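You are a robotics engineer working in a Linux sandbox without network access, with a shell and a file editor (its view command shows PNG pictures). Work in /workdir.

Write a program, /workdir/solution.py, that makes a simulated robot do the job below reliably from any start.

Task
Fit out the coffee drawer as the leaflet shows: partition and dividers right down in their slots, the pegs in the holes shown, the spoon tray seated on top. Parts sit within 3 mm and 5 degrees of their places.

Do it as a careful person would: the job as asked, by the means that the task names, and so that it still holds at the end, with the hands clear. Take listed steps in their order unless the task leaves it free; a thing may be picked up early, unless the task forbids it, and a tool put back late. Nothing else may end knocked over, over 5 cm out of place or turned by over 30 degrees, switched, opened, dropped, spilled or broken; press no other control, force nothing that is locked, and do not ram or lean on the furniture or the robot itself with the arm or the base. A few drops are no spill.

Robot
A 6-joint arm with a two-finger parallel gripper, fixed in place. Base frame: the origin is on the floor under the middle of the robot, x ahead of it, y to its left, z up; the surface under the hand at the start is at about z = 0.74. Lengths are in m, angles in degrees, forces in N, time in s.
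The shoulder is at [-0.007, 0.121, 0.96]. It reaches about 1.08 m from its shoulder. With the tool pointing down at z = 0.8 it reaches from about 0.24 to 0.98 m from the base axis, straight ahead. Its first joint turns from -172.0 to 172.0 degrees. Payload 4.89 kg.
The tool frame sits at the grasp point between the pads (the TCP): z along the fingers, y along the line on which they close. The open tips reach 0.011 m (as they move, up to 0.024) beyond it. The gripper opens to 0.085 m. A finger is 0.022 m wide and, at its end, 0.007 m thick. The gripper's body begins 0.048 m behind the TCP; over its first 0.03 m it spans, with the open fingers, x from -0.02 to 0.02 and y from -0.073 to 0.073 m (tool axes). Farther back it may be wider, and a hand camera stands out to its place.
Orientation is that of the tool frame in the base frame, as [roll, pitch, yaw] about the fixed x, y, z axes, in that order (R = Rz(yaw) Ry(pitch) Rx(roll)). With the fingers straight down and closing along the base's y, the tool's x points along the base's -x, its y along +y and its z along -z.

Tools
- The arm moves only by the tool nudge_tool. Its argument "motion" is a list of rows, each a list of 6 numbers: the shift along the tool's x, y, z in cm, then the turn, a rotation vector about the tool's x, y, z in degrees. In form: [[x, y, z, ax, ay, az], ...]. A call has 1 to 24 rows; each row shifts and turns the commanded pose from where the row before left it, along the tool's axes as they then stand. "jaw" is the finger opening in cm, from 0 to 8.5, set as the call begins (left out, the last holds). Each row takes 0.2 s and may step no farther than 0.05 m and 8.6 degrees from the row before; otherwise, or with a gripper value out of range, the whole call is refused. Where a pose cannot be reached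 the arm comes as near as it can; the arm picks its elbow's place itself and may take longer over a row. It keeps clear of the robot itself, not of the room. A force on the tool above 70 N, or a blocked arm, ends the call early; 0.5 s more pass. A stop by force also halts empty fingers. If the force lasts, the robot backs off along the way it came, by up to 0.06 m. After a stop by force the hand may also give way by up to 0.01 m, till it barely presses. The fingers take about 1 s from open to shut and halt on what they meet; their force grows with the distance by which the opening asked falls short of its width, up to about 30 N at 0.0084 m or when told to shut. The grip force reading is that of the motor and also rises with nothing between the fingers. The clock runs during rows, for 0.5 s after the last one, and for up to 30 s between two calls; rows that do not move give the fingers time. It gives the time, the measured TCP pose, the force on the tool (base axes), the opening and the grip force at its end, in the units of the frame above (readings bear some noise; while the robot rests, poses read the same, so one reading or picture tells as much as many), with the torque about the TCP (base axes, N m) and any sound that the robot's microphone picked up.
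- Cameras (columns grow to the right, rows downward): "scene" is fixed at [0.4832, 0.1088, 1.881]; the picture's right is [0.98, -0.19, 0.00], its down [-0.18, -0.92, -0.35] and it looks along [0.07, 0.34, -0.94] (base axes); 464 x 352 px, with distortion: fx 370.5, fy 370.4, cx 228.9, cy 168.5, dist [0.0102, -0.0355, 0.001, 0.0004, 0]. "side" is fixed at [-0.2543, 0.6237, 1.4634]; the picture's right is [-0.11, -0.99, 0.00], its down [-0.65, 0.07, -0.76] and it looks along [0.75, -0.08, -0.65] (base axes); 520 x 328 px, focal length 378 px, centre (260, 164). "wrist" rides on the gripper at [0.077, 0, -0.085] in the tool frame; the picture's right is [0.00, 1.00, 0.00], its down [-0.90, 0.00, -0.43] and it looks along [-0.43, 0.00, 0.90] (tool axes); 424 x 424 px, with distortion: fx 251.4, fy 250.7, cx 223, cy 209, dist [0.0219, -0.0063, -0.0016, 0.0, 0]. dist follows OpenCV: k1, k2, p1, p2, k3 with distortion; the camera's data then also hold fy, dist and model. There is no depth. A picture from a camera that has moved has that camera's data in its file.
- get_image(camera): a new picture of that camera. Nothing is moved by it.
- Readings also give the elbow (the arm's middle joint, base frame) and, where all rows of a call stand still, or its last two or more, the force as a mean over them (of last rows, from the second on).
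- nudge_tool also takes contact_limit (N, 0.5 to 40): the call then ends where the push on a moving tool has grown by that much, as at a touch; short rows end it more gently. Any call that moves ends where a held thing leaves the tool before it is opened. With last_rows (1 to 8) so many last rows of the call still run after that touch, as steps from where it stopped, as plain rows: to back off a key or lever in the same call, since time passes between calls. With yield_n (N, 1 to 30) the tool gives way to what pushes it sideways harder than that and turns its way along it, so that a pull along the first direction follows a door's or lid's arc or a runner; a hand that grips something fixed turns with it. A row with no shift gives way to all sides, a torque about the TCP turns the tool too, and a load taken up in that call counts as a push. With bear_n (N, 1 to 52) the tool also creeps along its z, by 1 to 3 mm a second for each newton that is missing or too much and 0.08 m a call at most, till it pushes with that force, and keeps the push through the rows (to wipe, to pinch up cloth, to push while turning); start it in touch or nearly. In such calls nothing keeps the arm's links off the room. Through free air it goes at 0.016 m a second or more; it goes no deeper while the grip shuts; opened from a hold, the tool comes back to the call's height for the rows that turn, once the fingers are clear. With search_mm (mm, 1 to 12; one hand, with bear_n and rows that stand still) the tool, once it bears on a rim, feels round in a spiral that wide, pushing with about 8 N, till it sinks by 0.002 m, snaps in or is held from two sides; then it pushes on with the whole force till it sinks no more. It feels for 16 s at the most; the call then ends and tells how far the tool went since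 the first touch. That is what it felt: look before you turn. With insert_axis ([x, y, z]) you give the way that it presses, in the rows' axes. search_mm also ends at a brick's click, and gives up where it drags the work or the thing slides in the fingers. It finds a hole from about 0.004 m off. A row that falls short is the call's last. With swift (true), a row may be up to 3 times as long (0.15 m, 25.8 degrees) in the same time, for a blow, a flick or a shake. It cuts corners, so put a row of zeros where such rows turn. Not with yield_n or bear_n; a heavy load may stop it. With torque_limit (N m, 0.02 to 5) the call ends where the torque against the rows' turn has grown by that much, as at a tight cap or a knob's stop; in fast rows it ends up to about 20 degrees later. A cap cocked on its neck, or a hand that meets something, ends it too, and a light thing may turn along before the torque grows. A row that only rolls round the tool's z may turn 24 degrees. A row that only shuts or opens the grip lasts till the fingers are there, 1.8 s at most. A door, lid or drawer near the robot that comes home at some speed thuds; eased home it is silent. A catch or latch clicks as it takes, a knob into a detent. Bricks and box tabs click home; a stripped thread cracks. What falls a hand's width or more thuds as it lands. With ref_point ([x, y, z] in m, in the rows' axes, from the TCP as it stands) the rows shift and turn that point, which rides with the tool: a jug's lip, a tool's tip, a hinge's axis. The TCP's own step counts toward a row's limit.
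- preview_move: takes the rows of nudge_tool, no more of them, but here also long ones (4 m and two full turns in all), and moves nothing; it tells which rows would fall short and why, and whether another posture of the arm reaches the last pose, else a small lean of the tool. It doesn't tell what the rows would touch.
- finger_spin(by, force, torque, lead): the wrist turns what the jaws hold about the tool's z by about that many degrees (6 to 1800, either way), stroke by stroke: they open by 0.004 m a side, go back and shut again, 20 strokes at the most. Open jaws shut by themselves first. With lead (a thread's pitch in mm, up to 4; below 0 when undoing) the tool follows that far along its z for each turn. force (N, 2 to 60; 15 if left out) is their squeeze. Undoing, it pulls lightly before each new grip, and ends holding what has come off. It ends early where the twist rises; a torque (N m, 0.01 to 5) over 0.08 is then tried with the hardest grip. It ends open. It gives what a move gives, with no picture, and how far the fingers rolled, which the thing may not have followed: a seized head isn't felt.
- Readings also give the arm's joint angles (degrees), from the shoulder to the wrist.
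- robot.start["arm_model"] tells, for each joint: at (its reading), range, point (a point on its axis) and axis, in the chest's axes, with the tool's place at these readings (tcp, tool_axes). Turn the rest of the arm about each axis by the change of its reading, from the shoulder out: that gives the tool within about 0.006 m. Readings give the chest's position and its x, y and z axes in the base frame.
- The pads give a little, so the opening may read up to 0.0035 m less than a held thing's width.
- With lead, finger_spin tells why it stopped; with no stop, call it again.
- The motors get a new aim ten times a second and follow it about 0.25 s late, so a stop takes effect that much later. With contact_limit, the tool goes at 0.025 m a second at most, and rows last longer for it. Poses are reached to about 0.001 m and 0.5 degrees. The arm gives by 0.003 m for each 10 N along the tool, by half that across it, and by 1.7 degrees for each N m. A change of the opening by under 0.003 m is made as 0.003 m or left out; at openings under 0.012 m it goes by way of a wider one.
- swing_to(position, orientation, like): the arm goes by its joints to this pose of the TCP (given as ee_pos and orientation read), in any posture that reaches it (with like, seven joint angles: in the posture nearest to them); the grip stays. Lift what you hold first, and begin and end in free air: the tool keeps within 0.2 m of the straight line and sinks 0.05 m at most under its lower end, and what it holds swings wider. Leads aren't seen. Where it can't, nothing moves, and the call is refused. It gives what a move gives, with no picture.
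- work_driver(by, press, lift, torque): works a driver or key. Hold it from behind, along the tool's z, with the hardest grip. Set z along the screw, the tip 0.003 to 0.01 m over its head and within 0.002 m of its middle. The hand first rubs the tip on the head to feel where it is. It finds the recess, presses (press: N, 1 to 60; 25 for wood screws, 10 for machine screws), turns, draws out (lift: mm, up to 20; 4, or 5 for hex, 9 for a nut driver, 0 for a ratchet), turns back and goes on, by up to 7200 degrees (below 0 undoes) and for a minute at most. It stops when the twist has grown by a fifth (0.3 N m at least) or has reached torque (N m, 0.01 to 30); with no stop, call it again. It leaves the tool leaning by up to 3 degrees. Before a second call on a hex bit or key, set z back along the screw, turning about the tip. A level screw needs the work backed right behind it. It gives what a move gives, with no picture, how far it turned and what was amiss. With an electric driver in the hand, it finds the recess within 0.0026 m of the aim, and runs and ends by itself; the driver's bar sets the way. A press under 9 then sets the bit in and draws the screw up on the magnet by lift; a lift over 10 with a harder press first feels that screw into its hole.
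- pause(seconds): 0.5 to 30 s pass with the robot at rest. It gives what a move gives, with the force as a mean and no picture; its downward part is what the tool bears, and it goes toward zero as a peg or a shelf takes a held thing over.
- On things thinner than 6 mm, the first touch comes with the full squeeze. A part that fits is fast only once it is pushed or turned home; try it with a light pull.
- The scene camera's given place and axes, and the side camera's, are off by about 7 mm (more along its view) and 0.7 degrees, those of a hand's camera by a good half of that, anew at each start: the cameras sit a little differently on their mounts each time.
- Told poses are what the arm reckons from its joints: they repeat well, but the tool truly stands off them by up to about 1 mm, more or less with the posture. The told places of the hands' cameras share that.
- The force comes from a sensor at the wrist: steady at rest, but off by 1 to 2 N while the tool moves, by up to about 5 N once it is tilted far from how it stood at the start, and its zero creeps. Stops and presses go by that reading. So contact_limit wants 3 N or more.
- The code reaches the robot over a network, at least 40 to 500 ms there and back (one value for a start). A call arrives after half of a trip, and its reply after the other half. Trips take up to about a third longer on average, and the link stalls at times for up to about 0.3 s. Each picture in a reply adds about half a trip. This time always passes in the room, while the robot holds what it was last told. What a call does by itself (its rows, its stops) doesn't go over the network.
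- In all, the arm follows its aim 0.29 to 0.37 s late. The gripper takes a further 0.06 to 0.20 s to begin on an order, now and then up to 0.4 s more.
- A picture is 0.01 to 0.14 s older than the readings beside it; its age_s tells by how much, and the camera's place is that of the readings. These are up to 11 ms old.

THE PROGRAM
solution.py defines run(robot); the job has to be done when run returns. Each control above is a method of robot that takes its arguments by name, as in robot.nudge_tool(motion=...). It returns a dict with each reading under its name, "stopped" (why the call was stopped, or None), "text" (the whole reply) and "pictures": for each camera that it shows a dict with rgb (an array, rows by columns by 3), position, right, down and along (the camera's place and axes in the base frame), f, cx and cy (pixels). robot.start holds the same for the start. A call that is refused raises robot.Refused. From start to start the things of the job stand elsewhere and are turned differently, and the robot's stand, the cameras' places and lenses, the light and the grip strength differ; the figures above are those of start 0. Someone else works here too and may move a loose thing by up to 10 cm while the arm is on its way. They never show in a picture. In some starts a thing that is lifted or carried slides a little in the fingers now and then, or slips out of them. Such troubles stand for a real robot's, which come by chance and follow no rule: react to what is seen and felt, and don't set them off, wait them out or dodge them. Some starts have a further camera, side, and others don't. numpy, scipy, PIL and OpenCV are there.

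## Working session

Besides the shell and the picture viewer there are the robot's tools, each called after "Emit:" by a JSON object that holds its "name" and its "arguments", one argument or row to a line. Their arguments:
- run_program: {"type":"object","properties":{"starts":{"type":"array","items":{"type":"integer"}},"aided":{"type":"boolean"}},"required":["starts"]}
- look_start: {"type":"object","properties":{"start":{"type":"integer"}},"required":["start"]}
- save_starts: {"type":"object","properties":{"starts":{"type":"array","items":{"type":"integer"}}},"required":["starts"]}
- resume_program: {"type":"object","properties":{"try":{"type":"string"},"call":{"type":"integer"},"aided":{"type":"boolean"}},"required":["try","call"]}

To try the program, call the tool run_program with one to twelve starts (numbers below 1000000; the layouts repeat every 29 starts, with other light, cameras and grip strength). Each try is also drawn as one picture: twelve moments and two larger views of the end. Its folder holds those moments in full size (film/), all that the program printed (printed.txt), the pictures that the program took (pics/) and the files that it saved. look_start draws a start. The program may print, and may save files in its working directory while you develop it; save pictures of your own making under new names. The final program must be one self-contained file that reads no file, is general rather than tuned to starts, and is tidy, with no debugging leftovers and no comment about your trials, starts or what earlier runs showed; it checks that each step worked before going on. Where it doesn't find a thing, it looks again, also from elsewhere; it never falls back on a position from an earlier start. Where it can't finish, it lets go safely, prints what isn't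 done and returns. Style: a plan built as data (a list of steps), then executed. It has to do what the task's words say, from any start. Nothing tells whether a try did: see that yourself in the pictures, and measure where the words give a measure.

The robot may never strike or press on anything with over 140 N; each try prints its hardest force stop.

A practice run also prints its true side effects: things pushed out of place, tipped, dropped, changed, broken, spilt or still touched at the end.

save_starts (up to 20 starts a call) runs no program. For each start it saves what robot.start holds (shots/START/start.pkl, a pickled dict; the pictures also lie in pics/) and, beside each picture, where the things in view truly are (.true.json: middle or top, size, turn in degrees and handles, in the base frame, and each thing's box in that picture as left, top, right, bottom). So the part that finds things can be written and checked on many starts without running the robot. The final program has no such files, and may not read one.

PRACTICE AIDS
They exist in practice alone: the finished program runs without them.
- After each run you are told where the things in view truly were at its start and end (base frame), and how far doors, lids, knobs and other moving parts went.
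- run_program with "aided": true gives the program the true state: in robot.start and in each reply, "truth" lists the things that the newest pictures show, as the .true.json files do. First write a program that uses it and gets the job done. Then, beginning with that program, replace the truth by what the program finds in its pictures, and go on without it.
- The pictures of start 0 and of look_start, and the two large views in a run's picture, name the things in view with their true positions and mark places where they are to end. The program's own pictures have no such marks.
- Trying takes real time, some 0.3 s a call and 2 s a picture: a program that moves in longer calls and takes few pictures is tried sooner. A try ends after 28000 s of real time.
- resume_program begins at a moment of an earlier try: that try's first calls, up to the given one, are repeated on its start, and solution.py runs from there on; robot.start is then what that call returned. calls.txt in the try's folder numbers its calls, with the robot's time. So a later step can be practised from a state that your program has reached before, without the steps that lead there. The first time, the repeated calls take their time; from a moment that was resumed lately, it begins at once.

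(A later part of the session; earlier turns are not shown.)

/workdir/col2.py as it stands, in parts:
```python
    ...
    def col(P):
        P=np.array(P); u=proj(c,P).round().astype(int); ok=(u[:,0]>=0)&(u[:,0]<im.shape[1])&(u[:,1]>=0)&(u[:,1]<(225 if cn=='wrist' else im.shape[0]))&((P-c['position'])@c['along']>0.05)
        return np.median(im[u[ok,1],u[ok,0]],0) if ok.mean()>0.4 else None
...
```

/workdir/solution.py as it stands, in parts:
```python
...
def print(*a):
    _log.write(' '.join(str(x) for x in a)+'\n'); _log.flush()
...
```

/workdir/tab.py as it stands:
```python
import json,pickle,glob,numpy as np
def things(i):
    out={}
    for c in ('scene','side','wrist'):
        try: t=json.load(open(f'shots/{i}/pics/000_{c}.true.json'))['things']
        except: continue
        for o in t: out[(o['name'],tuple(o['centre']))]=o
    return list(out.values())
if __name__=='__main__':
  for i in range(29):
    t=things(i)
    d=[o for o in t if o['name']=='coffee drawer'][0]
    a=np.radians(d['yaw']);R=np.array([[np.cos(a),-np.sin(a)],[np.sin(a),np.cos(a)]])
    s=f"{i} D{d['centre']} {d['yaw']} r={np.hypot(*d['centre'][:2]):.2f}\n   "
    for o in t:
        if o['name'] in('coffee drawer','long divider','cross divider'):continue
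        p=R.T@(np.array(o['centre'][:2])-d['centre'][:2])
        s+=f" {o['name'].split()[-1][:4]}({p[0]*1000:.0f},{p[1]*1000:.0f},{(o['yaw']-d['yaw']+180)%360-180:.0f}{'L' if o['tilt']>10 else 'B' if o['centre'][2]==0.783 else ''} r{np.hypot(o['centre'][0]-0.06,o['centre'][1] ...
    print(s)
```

```bash
mkdir -p /workdir/src; cd /workdir/src; cat > 10_model.py <<'E'
"""Fits out the coffee drawer as its leaflet shows.

Lengths are in metres, angles in degrees, poses are 4x4 matrices.  The drawer's frame has its
origin under the middle of the hole grid, x to the drawer's right and y to its back.
"""
from collections import namedtuple
from dataclasses import dataclass
from functools import cached_property
from itertools import product

import cv2
import numpy as np
from numpy.linalg import inv, norm
from scipy.ndimage import map_coordinates
from scipy.optimize import least_squares
from scipy.spatial.transform import Rotation


# ------------------------------------------------------------------------------------ geometry

UP = np.array([0.0, 0.0, 1.0])


def shift(x=0.0, y=0.0, z=0.0):
    pose = np.eye(4)
    pose[:3, 3] = x, y, z
    return pose


def turn(x=0.0, y=0.0, z=0.0):
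    pose = np.eye(4)
    pose[:3, :3] = cv2.Rodrigues(np.radians([x, y, z], dtype=float))[0]
    return pose


def level_pose(x, y, z, yaw):
    return shift(x, y, z) @ turn(z=yaw)


def hand_pose(position, heading, tilt=0.0):
    """The tool pointing down, its camera looking along heading, leaning that way by tilt."""
    return shift(*position) @ turn(z=heading) @ turn(y=180 - tilt)


def moved(pose, points):
    return np.asarray(points, float) @ pose[:3, :3].T + pose[:3, 3]


def yaw_of(pose):
    return np.degrees(np.arctan2(pose[1, 0], pose[0, 0]))


def turn_of(pose):
    return Rotation.from_matrix(pose[:3, :3]).as_rotvec(degrees=True)


def wrapped(angle):
    return (angle + 180) % 360 - 180


def apart(a, b):
    """Distance and angle between two poses."""
    step = inv(a) @ b
    return norm(step[:3, 3]), norm(turn_of(step))


def lattice(xs, ys, zs):
    return np.array(list(product(*map(np.atleast_1d, (xs, ys, zs)))), float)


def ring(radius, z, count=24):
    angles = np.arange(count) * 2 * np.pi / count
    return np.c_[radius * np.cos(angles), radius * np.sin(angles), np.full(count, z)]


def between(start, goal, step=0.01, swing=3.0, eased=False):
    """Poses on the straight way from start (left out) to goal."""
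    distance, angle = apart(start, goal)
    count = int(np.ceil(max(distance / step, angle / swing, 1) * (1.5 if eased else 1)))
    share = np.arange(1, count + 1) / count
    if eased:
        share = share * share * (3 - 2 * share)
    rotation = turn_of(inv(start) @ goal)
    poses = np.tile(np.eye(4), (count, 1, 1))
    turns = Rotation.from_rotvec(np.outer(share, rotation), degrees=True).as_matrix()
    poses[:, :3, :3] = start[:3, :3] @ turns
    poses[:, :3, 3] = start[:3, 3] + np.outer(share, goal[:3, 3] - start[:3, 3])
    return poses


class Box(namedtuple("Box", "pose half")):
    @staticmethod
    def spanning(xs, ys, zs):
        limits = np.array([xs, ys, zs], float)
        return Box(shift(*limits.mean(1)), abs(limits[:, 1] - limits[:, 0]) / 2)

    def at(self, pose):
        return Box(pose @ self.pose, self.half)

    @property
    def corners(self):
        return moved(self.pose, lattice([-1, 1], [-1, 1], [-1, 1]) * self.half)

    def distance(self, points):
        beyond = abs(moved(inv(self.pose), points)) - self.half
        return norm(np.maximum(beyond, 0), axis=-1) + np.minimum(beyond.max(-1), 0)

    def hides(self, eye, points):
        back = inv(self.pose)
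        eye = moved(back, eye)
        rays = moved(back, points) - eye + 1e-12
        a, b = (-self.half - eye) / rays, (self.half - eye) / rays
        enter, leave = np.minimum(a, b).max(-1), np.maximum(a, b).min(-1)
        return (enter < leave) & (enter > 0) & (enter < 0.99)


# ------------------------------------------------------------------------------------- the kit

TABLE_Z, FLOOR_Z, BOARD_Z, RIM_Z = 0.740, 0.754, 0.7645, 0.826
RACK_Z, RACK_PITCH = 0.746, 0.036
HOLE_PITCH, HOLE_RADIUS = 0.032, 0.0049
HOLES = lattice((np.arange(4) - 1.5) * HOLE_PITCH, (np.arange(6) - 2.5) * HOLE_PITCH, BOARD_Z)
PEG_RADIUS, PEG_BODY, PIN_RADIUS, PIN_LENGTH = 0.011, 0.058, 0.0048, 0.011
TRAY_FEET = 0.008

DRAWER_BOXES = [Box.spanning(*limits) for limits in (
    ((-0.2845, -0.2727), (-0.117, 0.117), (TABLE_Z, RIM_Z)),
    ((0.0875, 0.0995), (-0.117, 0.117), (TABLE_Z, RIM_Z)),
    ((-0.2845, 0.0995), (0.105, 0.117), (TABLE_Z, RIM_Z)),
    ((-0.2845, 0.0995), (-0.117, -0.105), (TABLE_Z, RIM_Z)),
    ((-0.2975, 0.1125), (-0.137, -0.117), (TABLE_Z, 0.846)),
    ((-0.160, -0.025), (-0.172, -0.137), (0.785, 0.836)),
    ((-0.2845, 0.0995), (-0.117, 0.117), (TABLE_Z, FLOOR_Z)),
    ((-0.086, 0.0875), (-0.105, 0.105), (TABLE_Z, BOARD_Z)))]
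RACK_BOX = Box.spanning((-0.080, 0.080), (-0.105, 0.105), (TABLE_Z, 0.760))
BLOCK_BOX = Box.spanning((-0.105, 0.105), (-0.020, 0.020), (TABLE_Z, 0.760))
SHEET = shift(z=0.949) @ turn(x=54)
SHEET_HALF = (0.210, 0.164)
LEAFLET_BOXES = [Box.spanning((-0.212, 0.212), (-0.166, 0.166), (-0.03, 0.002)).at(SHEET),
                 Box.spanning((-0.217, 0.217), (-0.108, 0.100), (TABLE_Z, 0.820))]


@dataclass(frozen=True)
class Kind:
    """A sort of part.  Its frame lies in the middle of its main body, z up as it is fitted."""
    name: str
    size: tuple
    colour: str
    notches: tuple = ()

    @property
    def half(self):
        return np.array(self.size) / 2

    @property
    def box(self):
        return Box(np.eye(4), self.half)


PARTITION = Kind("partition", (0.216, 0.009, 0.070), "red")
LONG = Kind("long divider", (0.216, 0.006, 0.050), "pale", (-0.052, 0.0, 0.052))
CROSS = Kind("cross divider", (0.1775, 0.006, 0.050), "brown")
PEG = Kind("peg", (2 * PEG_RADIUS, 2 * PEG_RADIUS, PEG_BODY), "red")
TRAY = Kind("spoon tray", (0.200, 0.056, 0.020), "red")
RACK_ORDER = (PARTITION, LONG, LONG, CROSS, CROSS, CROSS)

PEG_OUTLINE = np.vstack([ring(PEG_RADIUS, -PEG_BODY / 2), ring(PEG_RADIUS, PEG_BODY / 2 - 0.002),
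                         ring(PEG_RADIUS - 0.002, PEG_BODY / 2)])
PIN_BOX = Box.spanning((-PIN_RADIUS, PIN_RADIUS), (-PIN_RADIUS, PIN_RADIUS),
                       (-PEG_BODY / 2 - PIN_LENGTH, -PEG_BODY / 2))


@dataclass(eq=False)
class Part:
    kind: Kind
    pose: np.ndarray

    @property
    def boxes(self):
        return [box.at(self.pose) for box in [self.kind.box] + [PIN_BOX] * (self.kind is PEG)]

    @property
    def outline(self):
        return PEG_OUTLINE if self.kind is PEG else self.kind.box.corners


# ------------------------------------------------------------------------------------ the plan

Step = namedtuple("Step", "label kind place")

LANE_X, LANE_HALF = -0.1857, 0.029
PLAN = [
    Step("partition", PARTITION, level_pose(-0.0924, 0, FLOOR_Z + 0.035, 90)),
    Step("right long divider", LONG, level_pose(LANE_X + LANE_HALF, 0, FLOOR_Z + 0.025, 90)),
    Step("left long divider", LONG, level_pose(LANE_X - LANE_HALF, 0, FLOOR_Z + 0.025, 90)),
    Step("middle cross divider", CROSS, level_pose(LANE_X, 0, FLOOR_Z + 0.025, 0)),
    Step("back cross divider", CROSS, level_pose(LANE_X, 0.052, FLOOR_Z + 0.025, 0)),
    Step("front cross divider", CROSS, level_pose(LANE_X, -0.052, FLOOR_Z + 0.025, 0)),
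    Step("back left peg", PEG, shift(-0.048, 0.048, BOARD_Z + PEG_BODY / 2)),
    Step("back right peg", PEG, shift(0.048, 0.048, BOARD_Z + PEG_BODY / 2)),
    Step("front left peg", PEG, shift(-0.048, -0.048, BOARD_Z + PEG_BODY / 2)),
    Step("front right peg", PEG, shift(0.048, -0.048, BOARD_Z + PEG_BODY / 2)),
    Step("spoon tray", TRAY, level_pose(LANE_X, 0, FLOOR_Z + 0.060, 90)),
]


class Trouble(Exception):
    """A move or a look did not turn out as it should."""
E
cat > 20_arm.py <<'E'


# ----------------------------------------------------------------------------------- the robot

OPEN = 0.085


def tip_reach(gap):
    """How far the finger tips stand beyond the TCP at this opening."""
    return np.sqrt(0.0575 ** 2 - (gap / 2 - 0.0056) ** 2) - 0.033


def hand_spheres(gap):
    """The gripper and its camera as rows of x, y, z, radius in the tool frame."""
    tip, side = tip_reach(gap), gap / 2
    finger = [(x, side + 0.0035, tip - back, 0.0037)
              for x in (-0.0078, 0, 0.0078) for back in (0.0032, 0.010, 0.017, 0.024, 0.031)]
    for x in (-0.007, 0.007):
        finger += [(x, side + 0.008, tip - 0.039, 0.008), (x, side + 0.017, tip - 0.049, 0.010),
                   (x, side + 0.026, tip - 0.058, 0.010), (x, side / 2 + 0.040, -0.052, 0.012),
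                   (x, 0.056 + side / 5, -0.068, 0.012), (x, 0.042, -0.080, 0.014)]
    for x in (-0.012, 0.012):
        finger += [(x, side / 2 + 0.010, -0.038, 0.009), (x, 0.014, -0.060, 0.012)]
    finger = np.array(finger)
    body = [(0, 0, -0.088, 0.036), (0, 0, -0.110, 0.041), (0, 0, -0.140, 0.042), (0, 0, -0.180, 0.046),
            (0.050, 0, -0.110, 0.020), (0.083, 0, -0.098, 0.026)]
    return np.vstack([finger, finger * (1, -1, 1, 1), body])


def hand_boxes(gap):
    """What of the hand its own camera sees, in the tool frame."""
    tip, side = tip_reach(gap), gap / 2
    boxes = [Box.spanning((-0.030, 0.024), (-0.04, 0.04), (-0.075, -0.060))]
    for sign in (-1, 1):
        boxes += [Box.spanning(xs, sign * np.array(ys), zs) for xs, ys, zs in (
            ((-0.0115, 0.0115), (side, side + 0.009), (tip - 0.038, tip)),
            ((-0.015, 0.015), (side, side + 0.034), (tip - 0.060, tip - 0.030)),
            ((-0.020, 0.020), (side * 0.6, 0.075), (-0.075, tip - 0.042)))]
    return boxes


def part_spheres(kind):
    """A held part as spheres in its own frame."""
    if kind is PEG:
        pin = [(0, 0, -PEG_BODY / 2 - PIN_LENGTH + PIN_RADIUS, PIN_RADIUS)]
        return np.array([(0, 0, z, PEG_RADIUS) for z in (-0.019, 0, 0.019)] + pin)
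    radius = 0.003
    spans = [np.linspace(-h, h, int(np.ceil(h / 0.012)) + 1) for h in kind.half - radius]
    return np.c_[lattice(*spans), np.full(np.prod([len(s) for s in spans]), radius)]


class Kinematics:
    """Closed-form posture of the arm (elbow up) from the robot's own description of its joints."""

    def __init__(self, start):
        model = start["arm_model"]
        points = np.array(model["point"]) + start["chest position"]
        axes, tcp = np.array(model["axis"]), np.array(model["tcp"]) + start["chest position"]
        side = axes[1] / norm(axes[1])

        def in_plane(a, b):
            return norm(np.cross(points[a] - points[b], side))

        self.base = points[0]
        self.upper, self.fore, self.link = in_plane(1, 3), in_plane(3, 4), in_plane(4, 6)
        wrist = points[5] + axes[5] * ((points[6] - points[5]) @ axes[5])
        self.link = norm(np.cross(wrist - points[4], side))
        self.offset, self.tool = (wrist - self.base) @ side, norm(tcp - wrist)

    def bearing(self, position):
        return np.degrees(np.arctan2(position[1] - self.base[1], position[0] - self.base[0]))

    def solve(self, poses):
        """For each pose: the reach to spare (below 0 if there is none) and spheres round the arm."""
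        x_axis, z_axis = poses[:, :3, 0], poses[:, :3, 2]
        wrist = poses[:, :3, 3] - self.tool * z_axis - self.base
        radius = np.maximum(np.hypot(wrist[:, 0], wrist[:, 1]), self.offset + 1e-6)
        pan = np.arctan2(wrist[:, 1], wrist[:, 0]) - np.arcsin(self.offset / radius)
        ahead = np.c_[np.cos(pan), np.sin(pan), 0 * pan]
        side = np.cross(UP, ahead)
        link = np.cross(z_axis, side)
        bend = norm(link, axis=1)
        link /= bend[:, None] + 1e-9
        roll = np.degrees(np.arctan2((np.cross(link, z_axis) * x_axis).sum(1), -(link * x_axis).sum(1)))
        knuckle = wrist - self.link * link
        out, rise = (knuckle * ahead).sum(1), knuckle[:, 2]
        span = np.hypot(out, rise)
        spare = np.minimum(self.upper + self.fore - 0.004 - span, out - 0.20)
        spare[(abs(roll) > 168) | (bend < 0.35) | ((link * ahead).sum(1) < -0.1)] = -1
        cosine = (span ** 2 + self.upper ** 2 - self.fore ** 2) / (2 * span * self.upper)
        lift = np.arctan2(rise, out) + np.arccos(np.clip(cosine, -1, 1))
        elbow = self.upper * (np.cos(lift)[:, None] * ahead + np.outer(np.sin(lift), UP))
        forearm_end = knuckle - self.offset * side
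        centres = [wrist, wrist - 0.03 * z_axis, wrist - 0.05 * link, knuckle, knuckle - 0.03 * link,
                   knuckle - 0.06 * side, forearm_end, forearm_end - 0.02 * side]
        centres += [forearm_end + share * (elbow - forearm_end) for share in (0.2, 0.4, 0.6)]
        return spare, np.stack(centres, 1) + self.base, np.array([0.052] * 8 + [0.045] * 3)

    def clearance(self, poses, spheres, boxes, margin=0.05):
        """Least gap of hand and arm to the boxes and the table at each pose; -1 out of reach."""
        poses = np.asarray(poses).reshape(-1, 4, 4)
        spare, arm, arm_radii = self.solve(poses)
        result = np.full(len(poses), -1.0)
        good = spare > 0
        hand = spheres[:, :3] @ poses[good, :3, :3].transpose(0, 2, 1) + poses[good, None, :3, 3]
        centres, radii = np.concatenate([hand, arm[good]], 1), np.r_[spheres[:, 3], arm_radii]
        gaps = np.minimum(centres[..., 2] - radii - TABLE_Z + 0.003, margin)
        for box in boxes:
            near = centres[..., 2] - radii < box.corners[:, 2].max() + margin
            gaps[near] = np.minimum(gaps[near], box.distance(centres[near]) - radii[near.nonzero()[1]])
        result[good] = gaps.min(1)
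        return result


class Arm:
    """Moves the tool to poses in the base frame and keeps its latest readings."""

    def __init__(self, robot):
        self.robot, self.reading = robot, robot.start

    @property
    def pose(self):
        pose = shift(*self.reading["ee_pos"])
        pose[:3, :3] = Rotation.from_euler("xyz", self.reading["orientation"], degrees=True).as_matrix()
        return pose

    @property
    def gap(self):
        return self.reading["finger_gap"]

    @property
    def force(self):
        return np.array(self.reading.get("mean force", self.reading["wrist_force"]), float)

    def send(self, rows, **options):
        """Runs the rows; tells whether they all ran."""
        for first in range(0, len(rows), 24):
            self.reading = self.robot.nudge_tool(motion=rows[first:first + 24], **options)
            if self.reading["stopped"]:
                return False
        return True

    def follow(self, poses, settle=1, **options):
        rows, last = [], self.pose
        for pose in poses:
            step = inv(last) @ pose
            rows.append([float(value) for value in (*step[:3, 3] * 100, *turn_of(step))])
            last = pose
        return self.send(rows + [[0.0] * 6] * settle, **options)

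    def glide(self, *goals, step=0.04, **options):
        poses, last = [], self.pose
        for goal in goals:
            poses.extend(between(last, goal, step, 8.0, eased=True))
            last = goal
        return self.follow(poses, **options)

    def feel(self, goal, limit, step=0.004):
        """Goes slowly towards goal; tells whether it got there without meeting anything."""
        return self.follow(between(self.pose, goal, step, 1.0), settle=0, contact_limit=limit)

    def rest(self, rows=3, **options):
        return self.send([[0.0] * 6] * rows, **options)

    def set_gap(self, gap):
        self.rest(1, jaw=round(float(gap) * 100, 2))
E
sed -i 's/        self.upper, self.fore, self.link = in_plane(1, 3), in_plane(3, 4), in_plane(4, 6)/        self.upper, self.fore = in_plane(1, 3), in_plane(3, 4)/' 20_arm.py
cat > 30_view.py <<'E'


# ------------------------------------------------------------------------------------ pictures

def soft(value, threshold, width):
    return np.clip((value - threshold) / width, -1, 1)


def table_tint(rgb):
    """The colour cast of a picture, read off its grey parts."""
    pixels = np.log(cv2.blur(rgb, (5, 5))[::4, ::4].reshape(-1, 3) + 4.0)
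    tints, tint = pixels - pixels[:, 1:2], np.zeros(3)
    for width in (0.2, 0.1):
        grey = (abs(tints - tint).max(1) < width) & (pixels[:, 1] > 4.0) & (pixels[:, 1] < 5.3)
        if grey.sum() > 100:
            tint = np.median(tints[grey], 0)
    return np.exp(tint)


class View:
    """One picture with its camera.  'told' is the camera's pose as given, 'pose' as corrected."""

    def __init__(self, picture, tint=None, correction=np.eye(4)):
        rgb = np.asarray(picture["rgb"], np.float32)
        self.tint = table_tint(rgb) if tint is None else tint
        self.rgb = (rgb / self.tint).astype(np.float32)
        self.focal = np.array([picture["f"], picture.get("fy", picture["f"])], float)
        self.centre = np.array([picture["cx"], picture["cy"]], float) - 0.5
        self.dist = np.array(picture.get("dist", np.zeros(5)), float)
        self.told = shift(*picture["position"])
        axes = np.array([picture["right"], picture["down"], picture["along"]], float).T
        self.told[:3, :3] = Rotation.from_matrix(axes).as_matrix()
        self.pose = self.told @ correction
        self.free = np.ones(rgb.shape[:2], np.float32)
        self.tool = None

    @property
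    def eye(self):
        return self.pose[:3, 3]

    def project(self, points, pose=None):
        local = moved(inv(self.pose if pose is None else pose), points)
        depth = np.maximum(local[..., 2], 1e-3)
        x, y = np.clip(local[..., 0] / depth, -30, 30), np.clip(local[..., 1] / depth, -30, 30)
        k1, k2, p1, p2, k3 = self.dist
        r2 = np.minimum(x * x + y * y, 1.6)
        gain = 1 + r2 * (k1 + r2 * (k2 + r2 * k3))
        bent = np.stack([x * gain + 2 * p1 * x * y + p2 * (r2 + 2 * x * x),
                         y * gain + 2 * p2 * x * y + p1 * (r2 + 2 * y * y)], -1)
        return bent * self.focal + self.centre

    def on_plane(self, pixels, z):
        ideal = cv2.undistortPoints(((pixels - self.centre) / self.focal)[:, None], np.eye(3), self.dist)
        rays = np.c_[ideal[:, 0], np.ones(len(pixels))] @ self.pose[:3, :3].T
        return self.eye + rays * ((z - self.eye[2]) / np.minimum(rays[:, 2:], -1e-3))

    def cover(self, points, grow=0):
        """Mask of the pixels that the convex body with these corners covers."""
        mask = np.zeros(self.free.shape, np.uint8)
        hull = cv2.convexHull(np.round(self.project(points) * 16).astype(np.int32))
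        cv2.fillConvexPoly(mask, hull, 1, shift=4)
        return cv2.dilate(mask, np.ones((2 * grow + 1, 2 * grow + 1), np.uint8)) > 0

    def read(self, image, pixels, order=1):
        return map_coordinates(image, [pixels[..., 1], pixels[..., 0]], order=order, cval=0.0)

    def sees(self, points, boxes=()):
        seen = self.read(self.free, self.project(points)) > 0.99
        for box in boxes:
            seen &= ~box.hides(self.eye, points)
        return seen

    @cached_property
    def levels(self):
        """Channels that are linear in the light, for placing edges."""
        r, g, b = np.moveaxis(self.rgb, 2, 0)
        return {"red": r - 1.55 * g + 0.55 * b, "light": (r + g) / 2, "dark": -(r + g) / 2,
                "pale": (r + g) / 2 - 0.3 * b, "brown": r - 0.7 * b}

    @cached_property
    def marks(self):
        """Maps that read 1 where a thing of some colour shows and -1 where it does not."""
        r, g, b = np.moveaxis(np.log(cv2.GaussianBlur(self.rgb, (0, 0), 0.7) + 4), 2, 0)
        red = soft((r - g) - 0.55 * (g - b), 0.22, 0.08)
        warm = soft(0.6 * (r - g) + (g - b), 0.19, 0.08)
        light = (r + g) / 2
        grey_level = np.median(light[(warm < 0) & (self.free > 0)]) if (warm < 0).any() else light.mean()
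        return {"red": red, "warm": warm, "wood": np.minimum(warm, -red),
                "white": np.minimum(soft(b, grey_level + 0.15, 0.1), soft(r - b, 0.3, -0.05)),
                "ridge": soft(light - cv2.GaussianBlur(light, (0, 0), 5), 0.0, 0.3)}


Patch = namedtuple("Patch", "mark points weight")
Outline = namedtuple("Outline", "level corners")


def score_map(views, patches, frame, xs, ys, yaws, cell, boxes=(), marks=None):
    """How well a pattern fits at each yaw, y and x of a level frame, from -1 to 1."""
    pad = int(max(norm(patch.points[:, :2], axis=1).max() for patch in patches) / cell) + 2
    width, height = int((xs[1] - xs[0]) / cell) + 1, int((ys[1] - ys[0]) / cell) + 1
    x, y = np.meshgrid(xs[0] + np.arange(-pad, width + pad) * cell,
                       ys[0] + np.arange(-pad, height + pad) * cell)
    scores, maps = np.zeros((len(yaws), height, width), np.float32), {}
    for patch in patches:
        for z in np.unique(patch.points[:, 2]):
            if (patch.mark, z) not in maps:
                ground = moved(frame, np.stack([x, y, np.full_like(x, z)], -1))
                seen = np.array([view.sees(ground, boxes) for view in views])
                values = np.array([view.read((marks[view] if marks else view.marks)[patch.mark],
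                                             view.project(ground)) for view in views])
                maps[patch.mark, z] = ((values * seen).sum(0) / np.maximum(seen.sum(0), 1)).astype(np.float32)
            layer = maps[patch.mark, z] * np.float32(patch.weight / len(patch.points))
            for score, yaw in zip(scores, yaws):
                spots = moved(turn(z=yaw), patch.points[patch.points[:, 2] == z])[:, :2]
                for i, j in np.round(spots / cell).astype(int) + pad:
                    score += layer[j:j + height, i:i + width]
    return scores / sum(abs(patch.weight) for patch in patches)


def search(views, patches, frame, xs, ys, yaws, cell=0.003, **options):
    """The level pose within the given ranges of a frame at which a pattern fits best, and its score."""
    scores = score_map(views, patches, frame, xs, ys, yaws, cell, **options)
    k, j, i = np.unravel_index(scores.argmax(), scores.shape)
    return frame @ level_pose(xs[0] + i * cell, ys[0] + j * cell, 0, yaws[k]), float(scores[k, j, i])


Edges = namedtuple("Edges", "points pixels normals tried")


def find_edges(view, pose, outlines, reach, boxes=(), avoid=None):
    """Follows the outlines of convex bodies and finds where, across them, their level falls."""
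    found, tried = [], 0
    across = np.arange(-reach - 1, reach + 1.01, 0.5)
    for outline in outlines:
        pixels = view.project(moved(pose, outline.corners))
        hull = cv2.convexHull(pixels.astype(np.float32), returnPoints=False).ravel()
        lengths = norm(pixels[np.roll(hull, -1)] - pixels[hull], axis=1)
        ends = np.cumsum(lengths)
        along = np.arange(0.7, ends[-1], max(1.5, ends[-1] / 600))
        side = np.searchsorted(ends, along)
        share = (1 - (ends[side] - along) / lengths[side])[:, None]
        first, second = outline.corners[hull[side]], outline.corners[np.roll(hull, -1)[side]]
        points = first + share * (second - first)
        start = view.project(moved(pose, points))
        tangents = view.project(moved(pose, points + 0.01 * (second - first))) - start
        normals = tangents[:, ::-1] * (1, -1) / (norm(tangents, axis=1, keepdims=True) + 1e-12)
        lines = start[:, None] + across[None, :, None] * normals[:, None]
        usable = view.sees(moved(pose, points), boxes) & (view.read(view.free, lines).min(1) > 0.99)
        if avoid is not None:
            usable &= view.read(avoid.astype(np.float32), start + 1.5 * normals) < 0.1
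        points, start, normals, lines = points[usable], start[usable], normals[usable], lines[usable]
        tried += len(points)
        if not len(points):
            continue
        sideways = normals[:, None, ::-1] * (1, -1)
        profile = sum(view.read(view.levels[outline.level], lines + k * sideways) for k in (-0.7, 0, 0.7)) / 3
        fall = profile[:, :-2] - profile[:, 2:]
        offsets = across[1:-1]
        peak = 1 + (fall * np.exp(-0.5 * (offsets / (reach + 0.5)) ** 2))[:, 1:-1].argmax(1)
        before, top, after = (fall[np.arange(len(peak)), peak + k] for k in (-1, 0, 1))
        lift = np.clip(0.5 * (after - before) / np.maximum(2 * top - before - after, 1e-3), -1, 1)
        clear = (top > 4) & (top > 0.9 * np.maximum(before, after))
        edge = start + (offsets[peak] + 0.5 * lift)[:, None] * normals
        found.append((points[clear], edge[clear], normals[clear]))
    if not found:
        return Edges(np.zeros((0, 3)), np.zeros((0, 2)), np.zeros((0, 2)), 0)
    return Edges(*map(np.concatenate, zip(*found)), tried)


def edge_errors(view, pose, edges, camera=None):
    return ((view.project(moved(pose, edges.points), camera) - edges.pixels) * edges.normals).sum(1)


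def nudged(pose, change):
    return pose @ shift(*change[:3]) @ turn(*change[3:6])


Fit = namedtuple("Fit", "pose support count")


def fit_pose(views, pose, outlines, freedom, reaches=(6, 3, 2, 2), boxes=(), avoid=None, carried=False):
    """Lays outlines onto the pictures' edges.

    freedom tells how far the pose may be off along and about its own axes.  With carried, the pose
    is one in the tool's frame.  support is the share of the outline that was found in its place.
    """
    freedom = np.array(freedom, float)
    loose = freedom > 0
    frames = [view.tool if carried else np.eye(4) for view in views]

    def posed(values):
        change = np.zeros(6)
        change[loose] = values * freedom[loose]
        return nudged(pose, change)

    def errors(values):
        trial = posed(values)
        return np.concatenate([edge_errors(view, frame @ trial, found)
                               for view, frame, found in zip(views, frames, edges)])

    values = np.zeros(loose.sum())
    for reach in reaches:
        edges = [find_edges(view, frame @ posed(values), outlines, reach, boxes, avoid and avoid[view])
                 for view, frame in zip(views, frames)]
        if sum(len(found.points) for found in edges) < 10:
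            return Fit(pose, 0.0, 0)
        scale = reach / 4

        def cost(trial):
            error = errors(trial)
            return np.r_[np.sign(error) * scale * np.sqrt(np.log1p((error / scale) ** 2)), trial]

        values = least_squares(cost, values, diff_step=1e-4, max_nfev=15, x_scale=1.0).x
    count = int((abs(errors(values)) < 1.0).sum())
    return Fit(posed(values), count / max(sum(found.tried for found in edges), 1), count)
E
cat > 40_find.py <<'E'


# ------------------------------------------------------------------------------ finding things

HOLE_OUTLINES = [Outline("dark", ring(HOLE_RADIUS, 0, 12) + hole) for hole in HOLES]


def dark_spots(view):
    """Where small dark spots on wood show, taken to lie at the height of the hole board."""
    centre = view.on_plane(view.centre[None], BOARD_Z)[0]
    size = 2 * HOLE_RADIUS * view.focal[0] / norm(centre - view.eye)
    light = np.log(view.levels["light"] + 4)
    width = int(size * 0.9 + 1.5) * 2 + 1
    depth = cv2.GaussianBlur(cv2.morphologyEx(light, cv2.MORPH_BLACKHAT, np.ones((width, width))),
                             (0, 0), size / 3.5)
    peaks = (depth == cv2.dilate(depth, np.ones((width, width)))) & (depth > 0.15) & (view.free > 0)
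    peaks &= cv2.blur(view.marks["wood"], (2 * width + 1, 2 * width + 1)) > 0.2
    pixels = np.argwhere(peaks)[:, ::-1].astype(float)
    return view.on_plane(pixels, BOARD_Z) if len(pixels) else np.zeros((0, 3))


def find_drawer(view, base):
    """The drawer's frame from its grid of holes, or None."""
    spots = dark_spots(view)[:, :2]
    steps = spots[None] - spots[:, None]
    best = (0, None)
    for i, j in np.argwhere(abs(norm(steps, axis=2) - HOLE_PITCH) < 0.005):
        pose = level_pose(*spots[i], 0, np.degrees(np.arctan2(steps[i, j, 1], steps[i, j, 0])))
        if (spots[i] - base[:2]) @ pose[:2, 1] < 0:
            continue
        for radius in (1.6, 3.0, 6.0):
            local = (spots - pose[:2, 3]) @ pose[:2, :2] / HOLE_PITCH
            cells = np.round(local)
            on_grid = (norm(local - cells, axis=1) < 0.22) & (norm(cells, axis=1) < radius)
            if on_grid.sum() < 4:
                break
            pose = level_match(cells[on_grid] * HOLE_PITCH, spots[on_grid])
        else:
            for corner in product(range(-3, 1), range(-5, 1)):
                inside = on_grid & ((cells >= corner) & (cells < np.add(corner, (4, 6)))).all(1)
                if inside.sum() > best[0]:
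                    model = (cells[inside] - corner - (1.5, 2.5)) * HOLE_PITCH
                    best = (inside.sum(), level_match(model, spots[inside]))
    return best[1] if best[0] >= 22 else None


def level_match(model, seen):
    """The level pose that lays the plane points of model best onto those seen."""
    a, b = (points @ (1, 1j) for points in (model, seen))
    spin = np.vdot(a - a.mean(), b - b.mean())
    origin = b.mean() - a.mean() * spin / abs(spin)
    return level_pose(origin.real, origin.imag, 0, np.degrees(np.angle(spin)))


def calibrate(views, drawers):
    """How the hand camera truly sits, and the drawer's frame, from several views of the holes."""
    edges = []
    for view, drawer in zip(views, drawers):
        own = fit_pose([view], drawer, HOLE_OUTLINES, (0.005, 0.005, 0.01, 2, 2, 2), (3, 2), DRAWER_BOXES_AT(drawer))
        edges.append(find_edges(view, own.pose, HOLE_OUTLINES, 2, DRAWER_BOXES_AT(drawer)))
    freedom = np.array([0.004] * 3 + [0.4] * 3 + [0.02, 0.02, 0.002, 1e-6, 1e-6, 3])

    def errors(values):
        change = values * freedom
        mount, drawer = nudged(np.eye(4), change[:6]), nudged(drawers[0], change[6:])
        return np.concatenate([edge_errors(view, drawer, found, view.told @ mount)
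                               for view, found in zip(views, edges)])

    values = least_squares(lambda trial: np.r_[errors(trial), trial], np.zeros(12), loss="soft_l1",
                           f_scale=0.4, diff_step=1e-4).x
    change = values * freedom
    return nudged(np.eye(4), change[:6]), nudged(drawers[0], change[6:]), np.median(abs(errors(values)))


def DRAWER_BOXES_AT(drawer):
    return [box.at(drawer) for box in DRAWER_BOXES[:6]]


def rack_place(slot):
    return shift(y=(slot - 2.5) * RACK_PITCH, z=RACK_Z + RACK_ORDER[slot].half[2])


def rack_patches(slots):
    """The rack as seen from above with plates in these slots."""
    along, across = np.linspace(-0.07, 0.07, 6), np.linspace(-0.095, 0.095, 8)
    patches = [Patch("warm", lattice(along, across, 0.752), 1.0),
               Patch("warm", np.vstack([lattice((-0.13, 0.13), across, 0.752),
                                        lattice(along, (-0.135, 0.135), 0.752)]), -1.0)]
    for slot in slots:
        kind, (_, y, z) = RACK_ORDER[slot], rack_place(slot)[:3, 3]
        length, top = kind.half[0], round(z + kind.half[2], 4)
        line = np.linspace(-length + 0.003, length - 0.003, 14)
        patches += [Patch("red" if kind is PARTITION else "ridge", lattice(line, y, top), 1.0),
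                    Patch("warm", lattice((-length + 0.004, length - 0.004), y, top), 0.2),
                    Patch("warm", lattice((-length - 0.006, length + 0.006), y, top), -0.2)]
    return patches


def top_outlines(kind):
    """The pieces of a plate's top edge."""
    length, thickness, height = kind.half
    cuts = [-length, *(notch + side for notch in kind.notches for side in (-0.0035, 0.0035)), length]
    return [Outline(kind.colour, lattice(piece, (-thickness, thickness), height))
            for piece in zip(cuts[::2], cuts[1::2])]


def leaflet_patches():
    width, height = SHEET_HALF
    rows, columns = np.linspace(-height + 0.02, 0.06, 5), np.linspace(-width + 0.02, width - 0.02, 9)

    def border(inset):
        return moved(SHEET, np.vstack([lattice(columns, -height + inset, 0),
                                       lattice((-width + inset, width - inset), rows, 0)])).round(4)

    return [Patch("white", border(0.005), 1.0), Patch("white", border(0.014), 0.5),
            Patch("white", border(-0.006), -1.0), Patch("white", border(-0.02), -0.5)]


def slab_patches(mark, half, z):
    """A flat thing of one colour with other colours round it."""
    length, width = half[:2]
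    along, across = np.linspace(-length + 0.004, length - 0.004, 12), np.linspace(-width + 0.004, width - 0.004, 3)
    around = np.vstack([lattice(along, (-width - 0.008, width + 0.008), z),
                        *[lattice((-length - 0.008, length + 0.008), across, z)] * 2])
    return [Patch(mark, lattice(along, across, z), 1.0), Patch(mark, around, -0.4)]
E
cd ..; cat > build.py <<'E'
import glob,sys
src=''.join(open(f).read() for f in sorted(glob.glob('/workdir/src/[0-9]*.py')))
open('/workdir/core.py','w').write(src)
if len(sys.argv)>1 and sys.argv[1]!='final': src+=''.join(open('/workdir/'+f).read() for f in sys.argv[1:])
if len(sys.argv)>1: open('/workdir/solution.py','w').write(src)
E
python3 build.py; cat > t1.py <<'E'
from core import *
import pickle,time,glob
from tab import things
for i in range(29):
    s=pickle.load(open(f'shots/{i}/start.pkl','rb')); K=Kinematics(s)
    d=[o for o in things(i) if o['name']=='coffee drawer'][0]; D=level_pose(*d['centre'][:2],0,d['yaw'])@shift(0.0927,0.027)
    t=time.time(); v=View(s['pictures']['scene']); f=find_drawer(v,K.base)
    print(i,len(dark_spots(v)),None if f is None else ((inv(D)@f)[:2,3].round(3).tolist(),round(yaw_of(inv(D)@f),1)),round(time.time()-t,2),end=' | ')
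print(vars(K))
a=Arm(type('R',(),{'start':s})); print(K.solve(a.pose[None])[0],s['joint angles'])
P=[pickle.load(open(f,'rb'))['pictures']['wrist'] for f in sorted(glob.glob('runs/005_start22/v??.pkl'))]
tint=View(P[0]).tint; V=[View(p,tint) for p in P]
Ds=[find_drawer(v,K.base) for v in V]; print([k for k,d in enumerate(Ds) if d is not None])
for sel in ([0,1,2,3,6,7,8,9,10,11,12,22],[0,3,8],[1,3,8,9],[0,1,3,8,9,6],[0,2,7,6]):
    sel=[k for k in sel if Ds[k] is not None]
    t=time.time(); m,D,e=calibrate([V[k] for k in sel],[Ds[k] for k in sel]); print(sel,(m[:3,3]*1000).round(2),turn_of(m).round(2),D[:3,3].round(4),yaw_of(D).round(2),e.round(2),round(time.time()-t,1))
E
python3 t1.py
```

```text
0 108 ([0.003, 0.002], np.float64(-0.4)) 0.06 | 1 115 ([-0.003, -0.001], np.float64(0.2)) 0.04 | 2 58 None 0.02 | 3 106 ([-0.009, -0.003], np.float64(-0.6)) 0.04 | 4 80 None 0.03 | 5 95 ([-0.012, 0.011], np.float64(-0.7)) 0.04 | 6 102 ([-0.012, 0.015], np.float64(0.1)) 0.05 | 7 87 ([-0.013, -0.008], np.float64(0.2)) 0.04 | 8 118 ([0.005, 0.031], np.float64(0.4)) 0.04 | 9 107 ([-0.004, -0.0], np.float64(0.2)) 0.03 | 10 122 ([-0.006, 0.002], np.float64(0.3)) 0.04 | 11 97 ([0.01, -0.002], np.float64(0.1)) 0.03 | 12 101 None 0.02 | 13 86 ([0.003, -0.016], np.float64(1.0)) 0.03 | 14 112 ([0.016, -0.005], np.float64(1.0)) 0.04 | 15 85 ([0.007, 0.02], np.float64(0.1)) 0.04 | 16 103 ([-0.01, 0.009], np.float64(-0.5)) 0.04 | 17 94 ([0.017, -0.002], np.float64(1.3)) 0.03 | 18 92 ([-0.007, 0.016], np.float64(0.4)) 0.03 | 19 75 ([0.004, -0.004], np.float64(1.2)) 0.04 | 20 57 None 0.02 | 21 97 ([0.002, -0.006], np.float64(-0.2)) 0.04 | 22 98 ([0.0, 0.007], np.float64(0.8)) 0.04 | 23 93 ([0.024, 0.006], np.float64(-0.2)) 0.03 | 24 86 ([0.005, -0.018], np.float64(0.4)) 0.04 | 25 100 ([-0.004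, -0.001], np.float64(0.1)) 0.03 | 26 136 ([-0.007, 0.009], np.float64(0.7)) 0.04 | 27 89 ([-0.012, -0.005], np.float64(0.4)) 0.03 | 28 104 ([0.01, -0.003], np.float64(-1.2)) 0.03 | {'base': array([ 6.010e-02, -1.000e-04,  9.598e-01]), 'upper': np.float64(0.42504319270816543), 'fore': np.float64(0.39206806759035906), 'link': np.float64(0.0999519697424932), 'offset': np.float64(0.13396834450379116), 'tool': np.float64(0.242060032934941)}
[0.14575642] [-46.2, -4.0, 0.0, 110.7, 106.8, 90.0, -46.2]
[0, 1, 2, 3, 4, 6, 7, 8, 9, 10, 11, 12, 22]
[0, 1, 2, 3, 6, 7, 8, 9, 10, 11, 12, 22] [-4.58  1.44 -1.77] [ 0.28  0.24 -0.08] [ 6.566e-01 -2.662e-01  2.000e-04] -89.05 0.12 0.9
[0, 3, 8] [-5.15  0.53 -1.41] [ 0.16  0.37 -0.13] [ 6.566e-01 -2.662e-01 -4.000e-04] -88.95 0.1 0.2
[1, 3, 8, 9] [-4.03  1.94 -1.7 ] [0.38 0.07 0.07] [ 6.564e-01 -2.663e-01  2.000e-04] -89.25 0.1 0.3
[0, 1, 3, 8, 9, 6] [-4.99  1.38 -1.74] [ 0.28  0.32 -0.08] [ 6.565e-01 -2.662e-01  1.000e-04] -89.02 0.12 0.4
[0, 2, 7, 6] [-5.3   0.74 -2.6 ] [0.09 0.35 0.09] [ 0.6567 -0.2661  0.0007] -89.19 0.12 0.3/workdir/core.py:640: RuntimeWarning: invalid value encountered in scalar divide
  origin = b.mean() - a.mean() * spin / abs(spin)
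```

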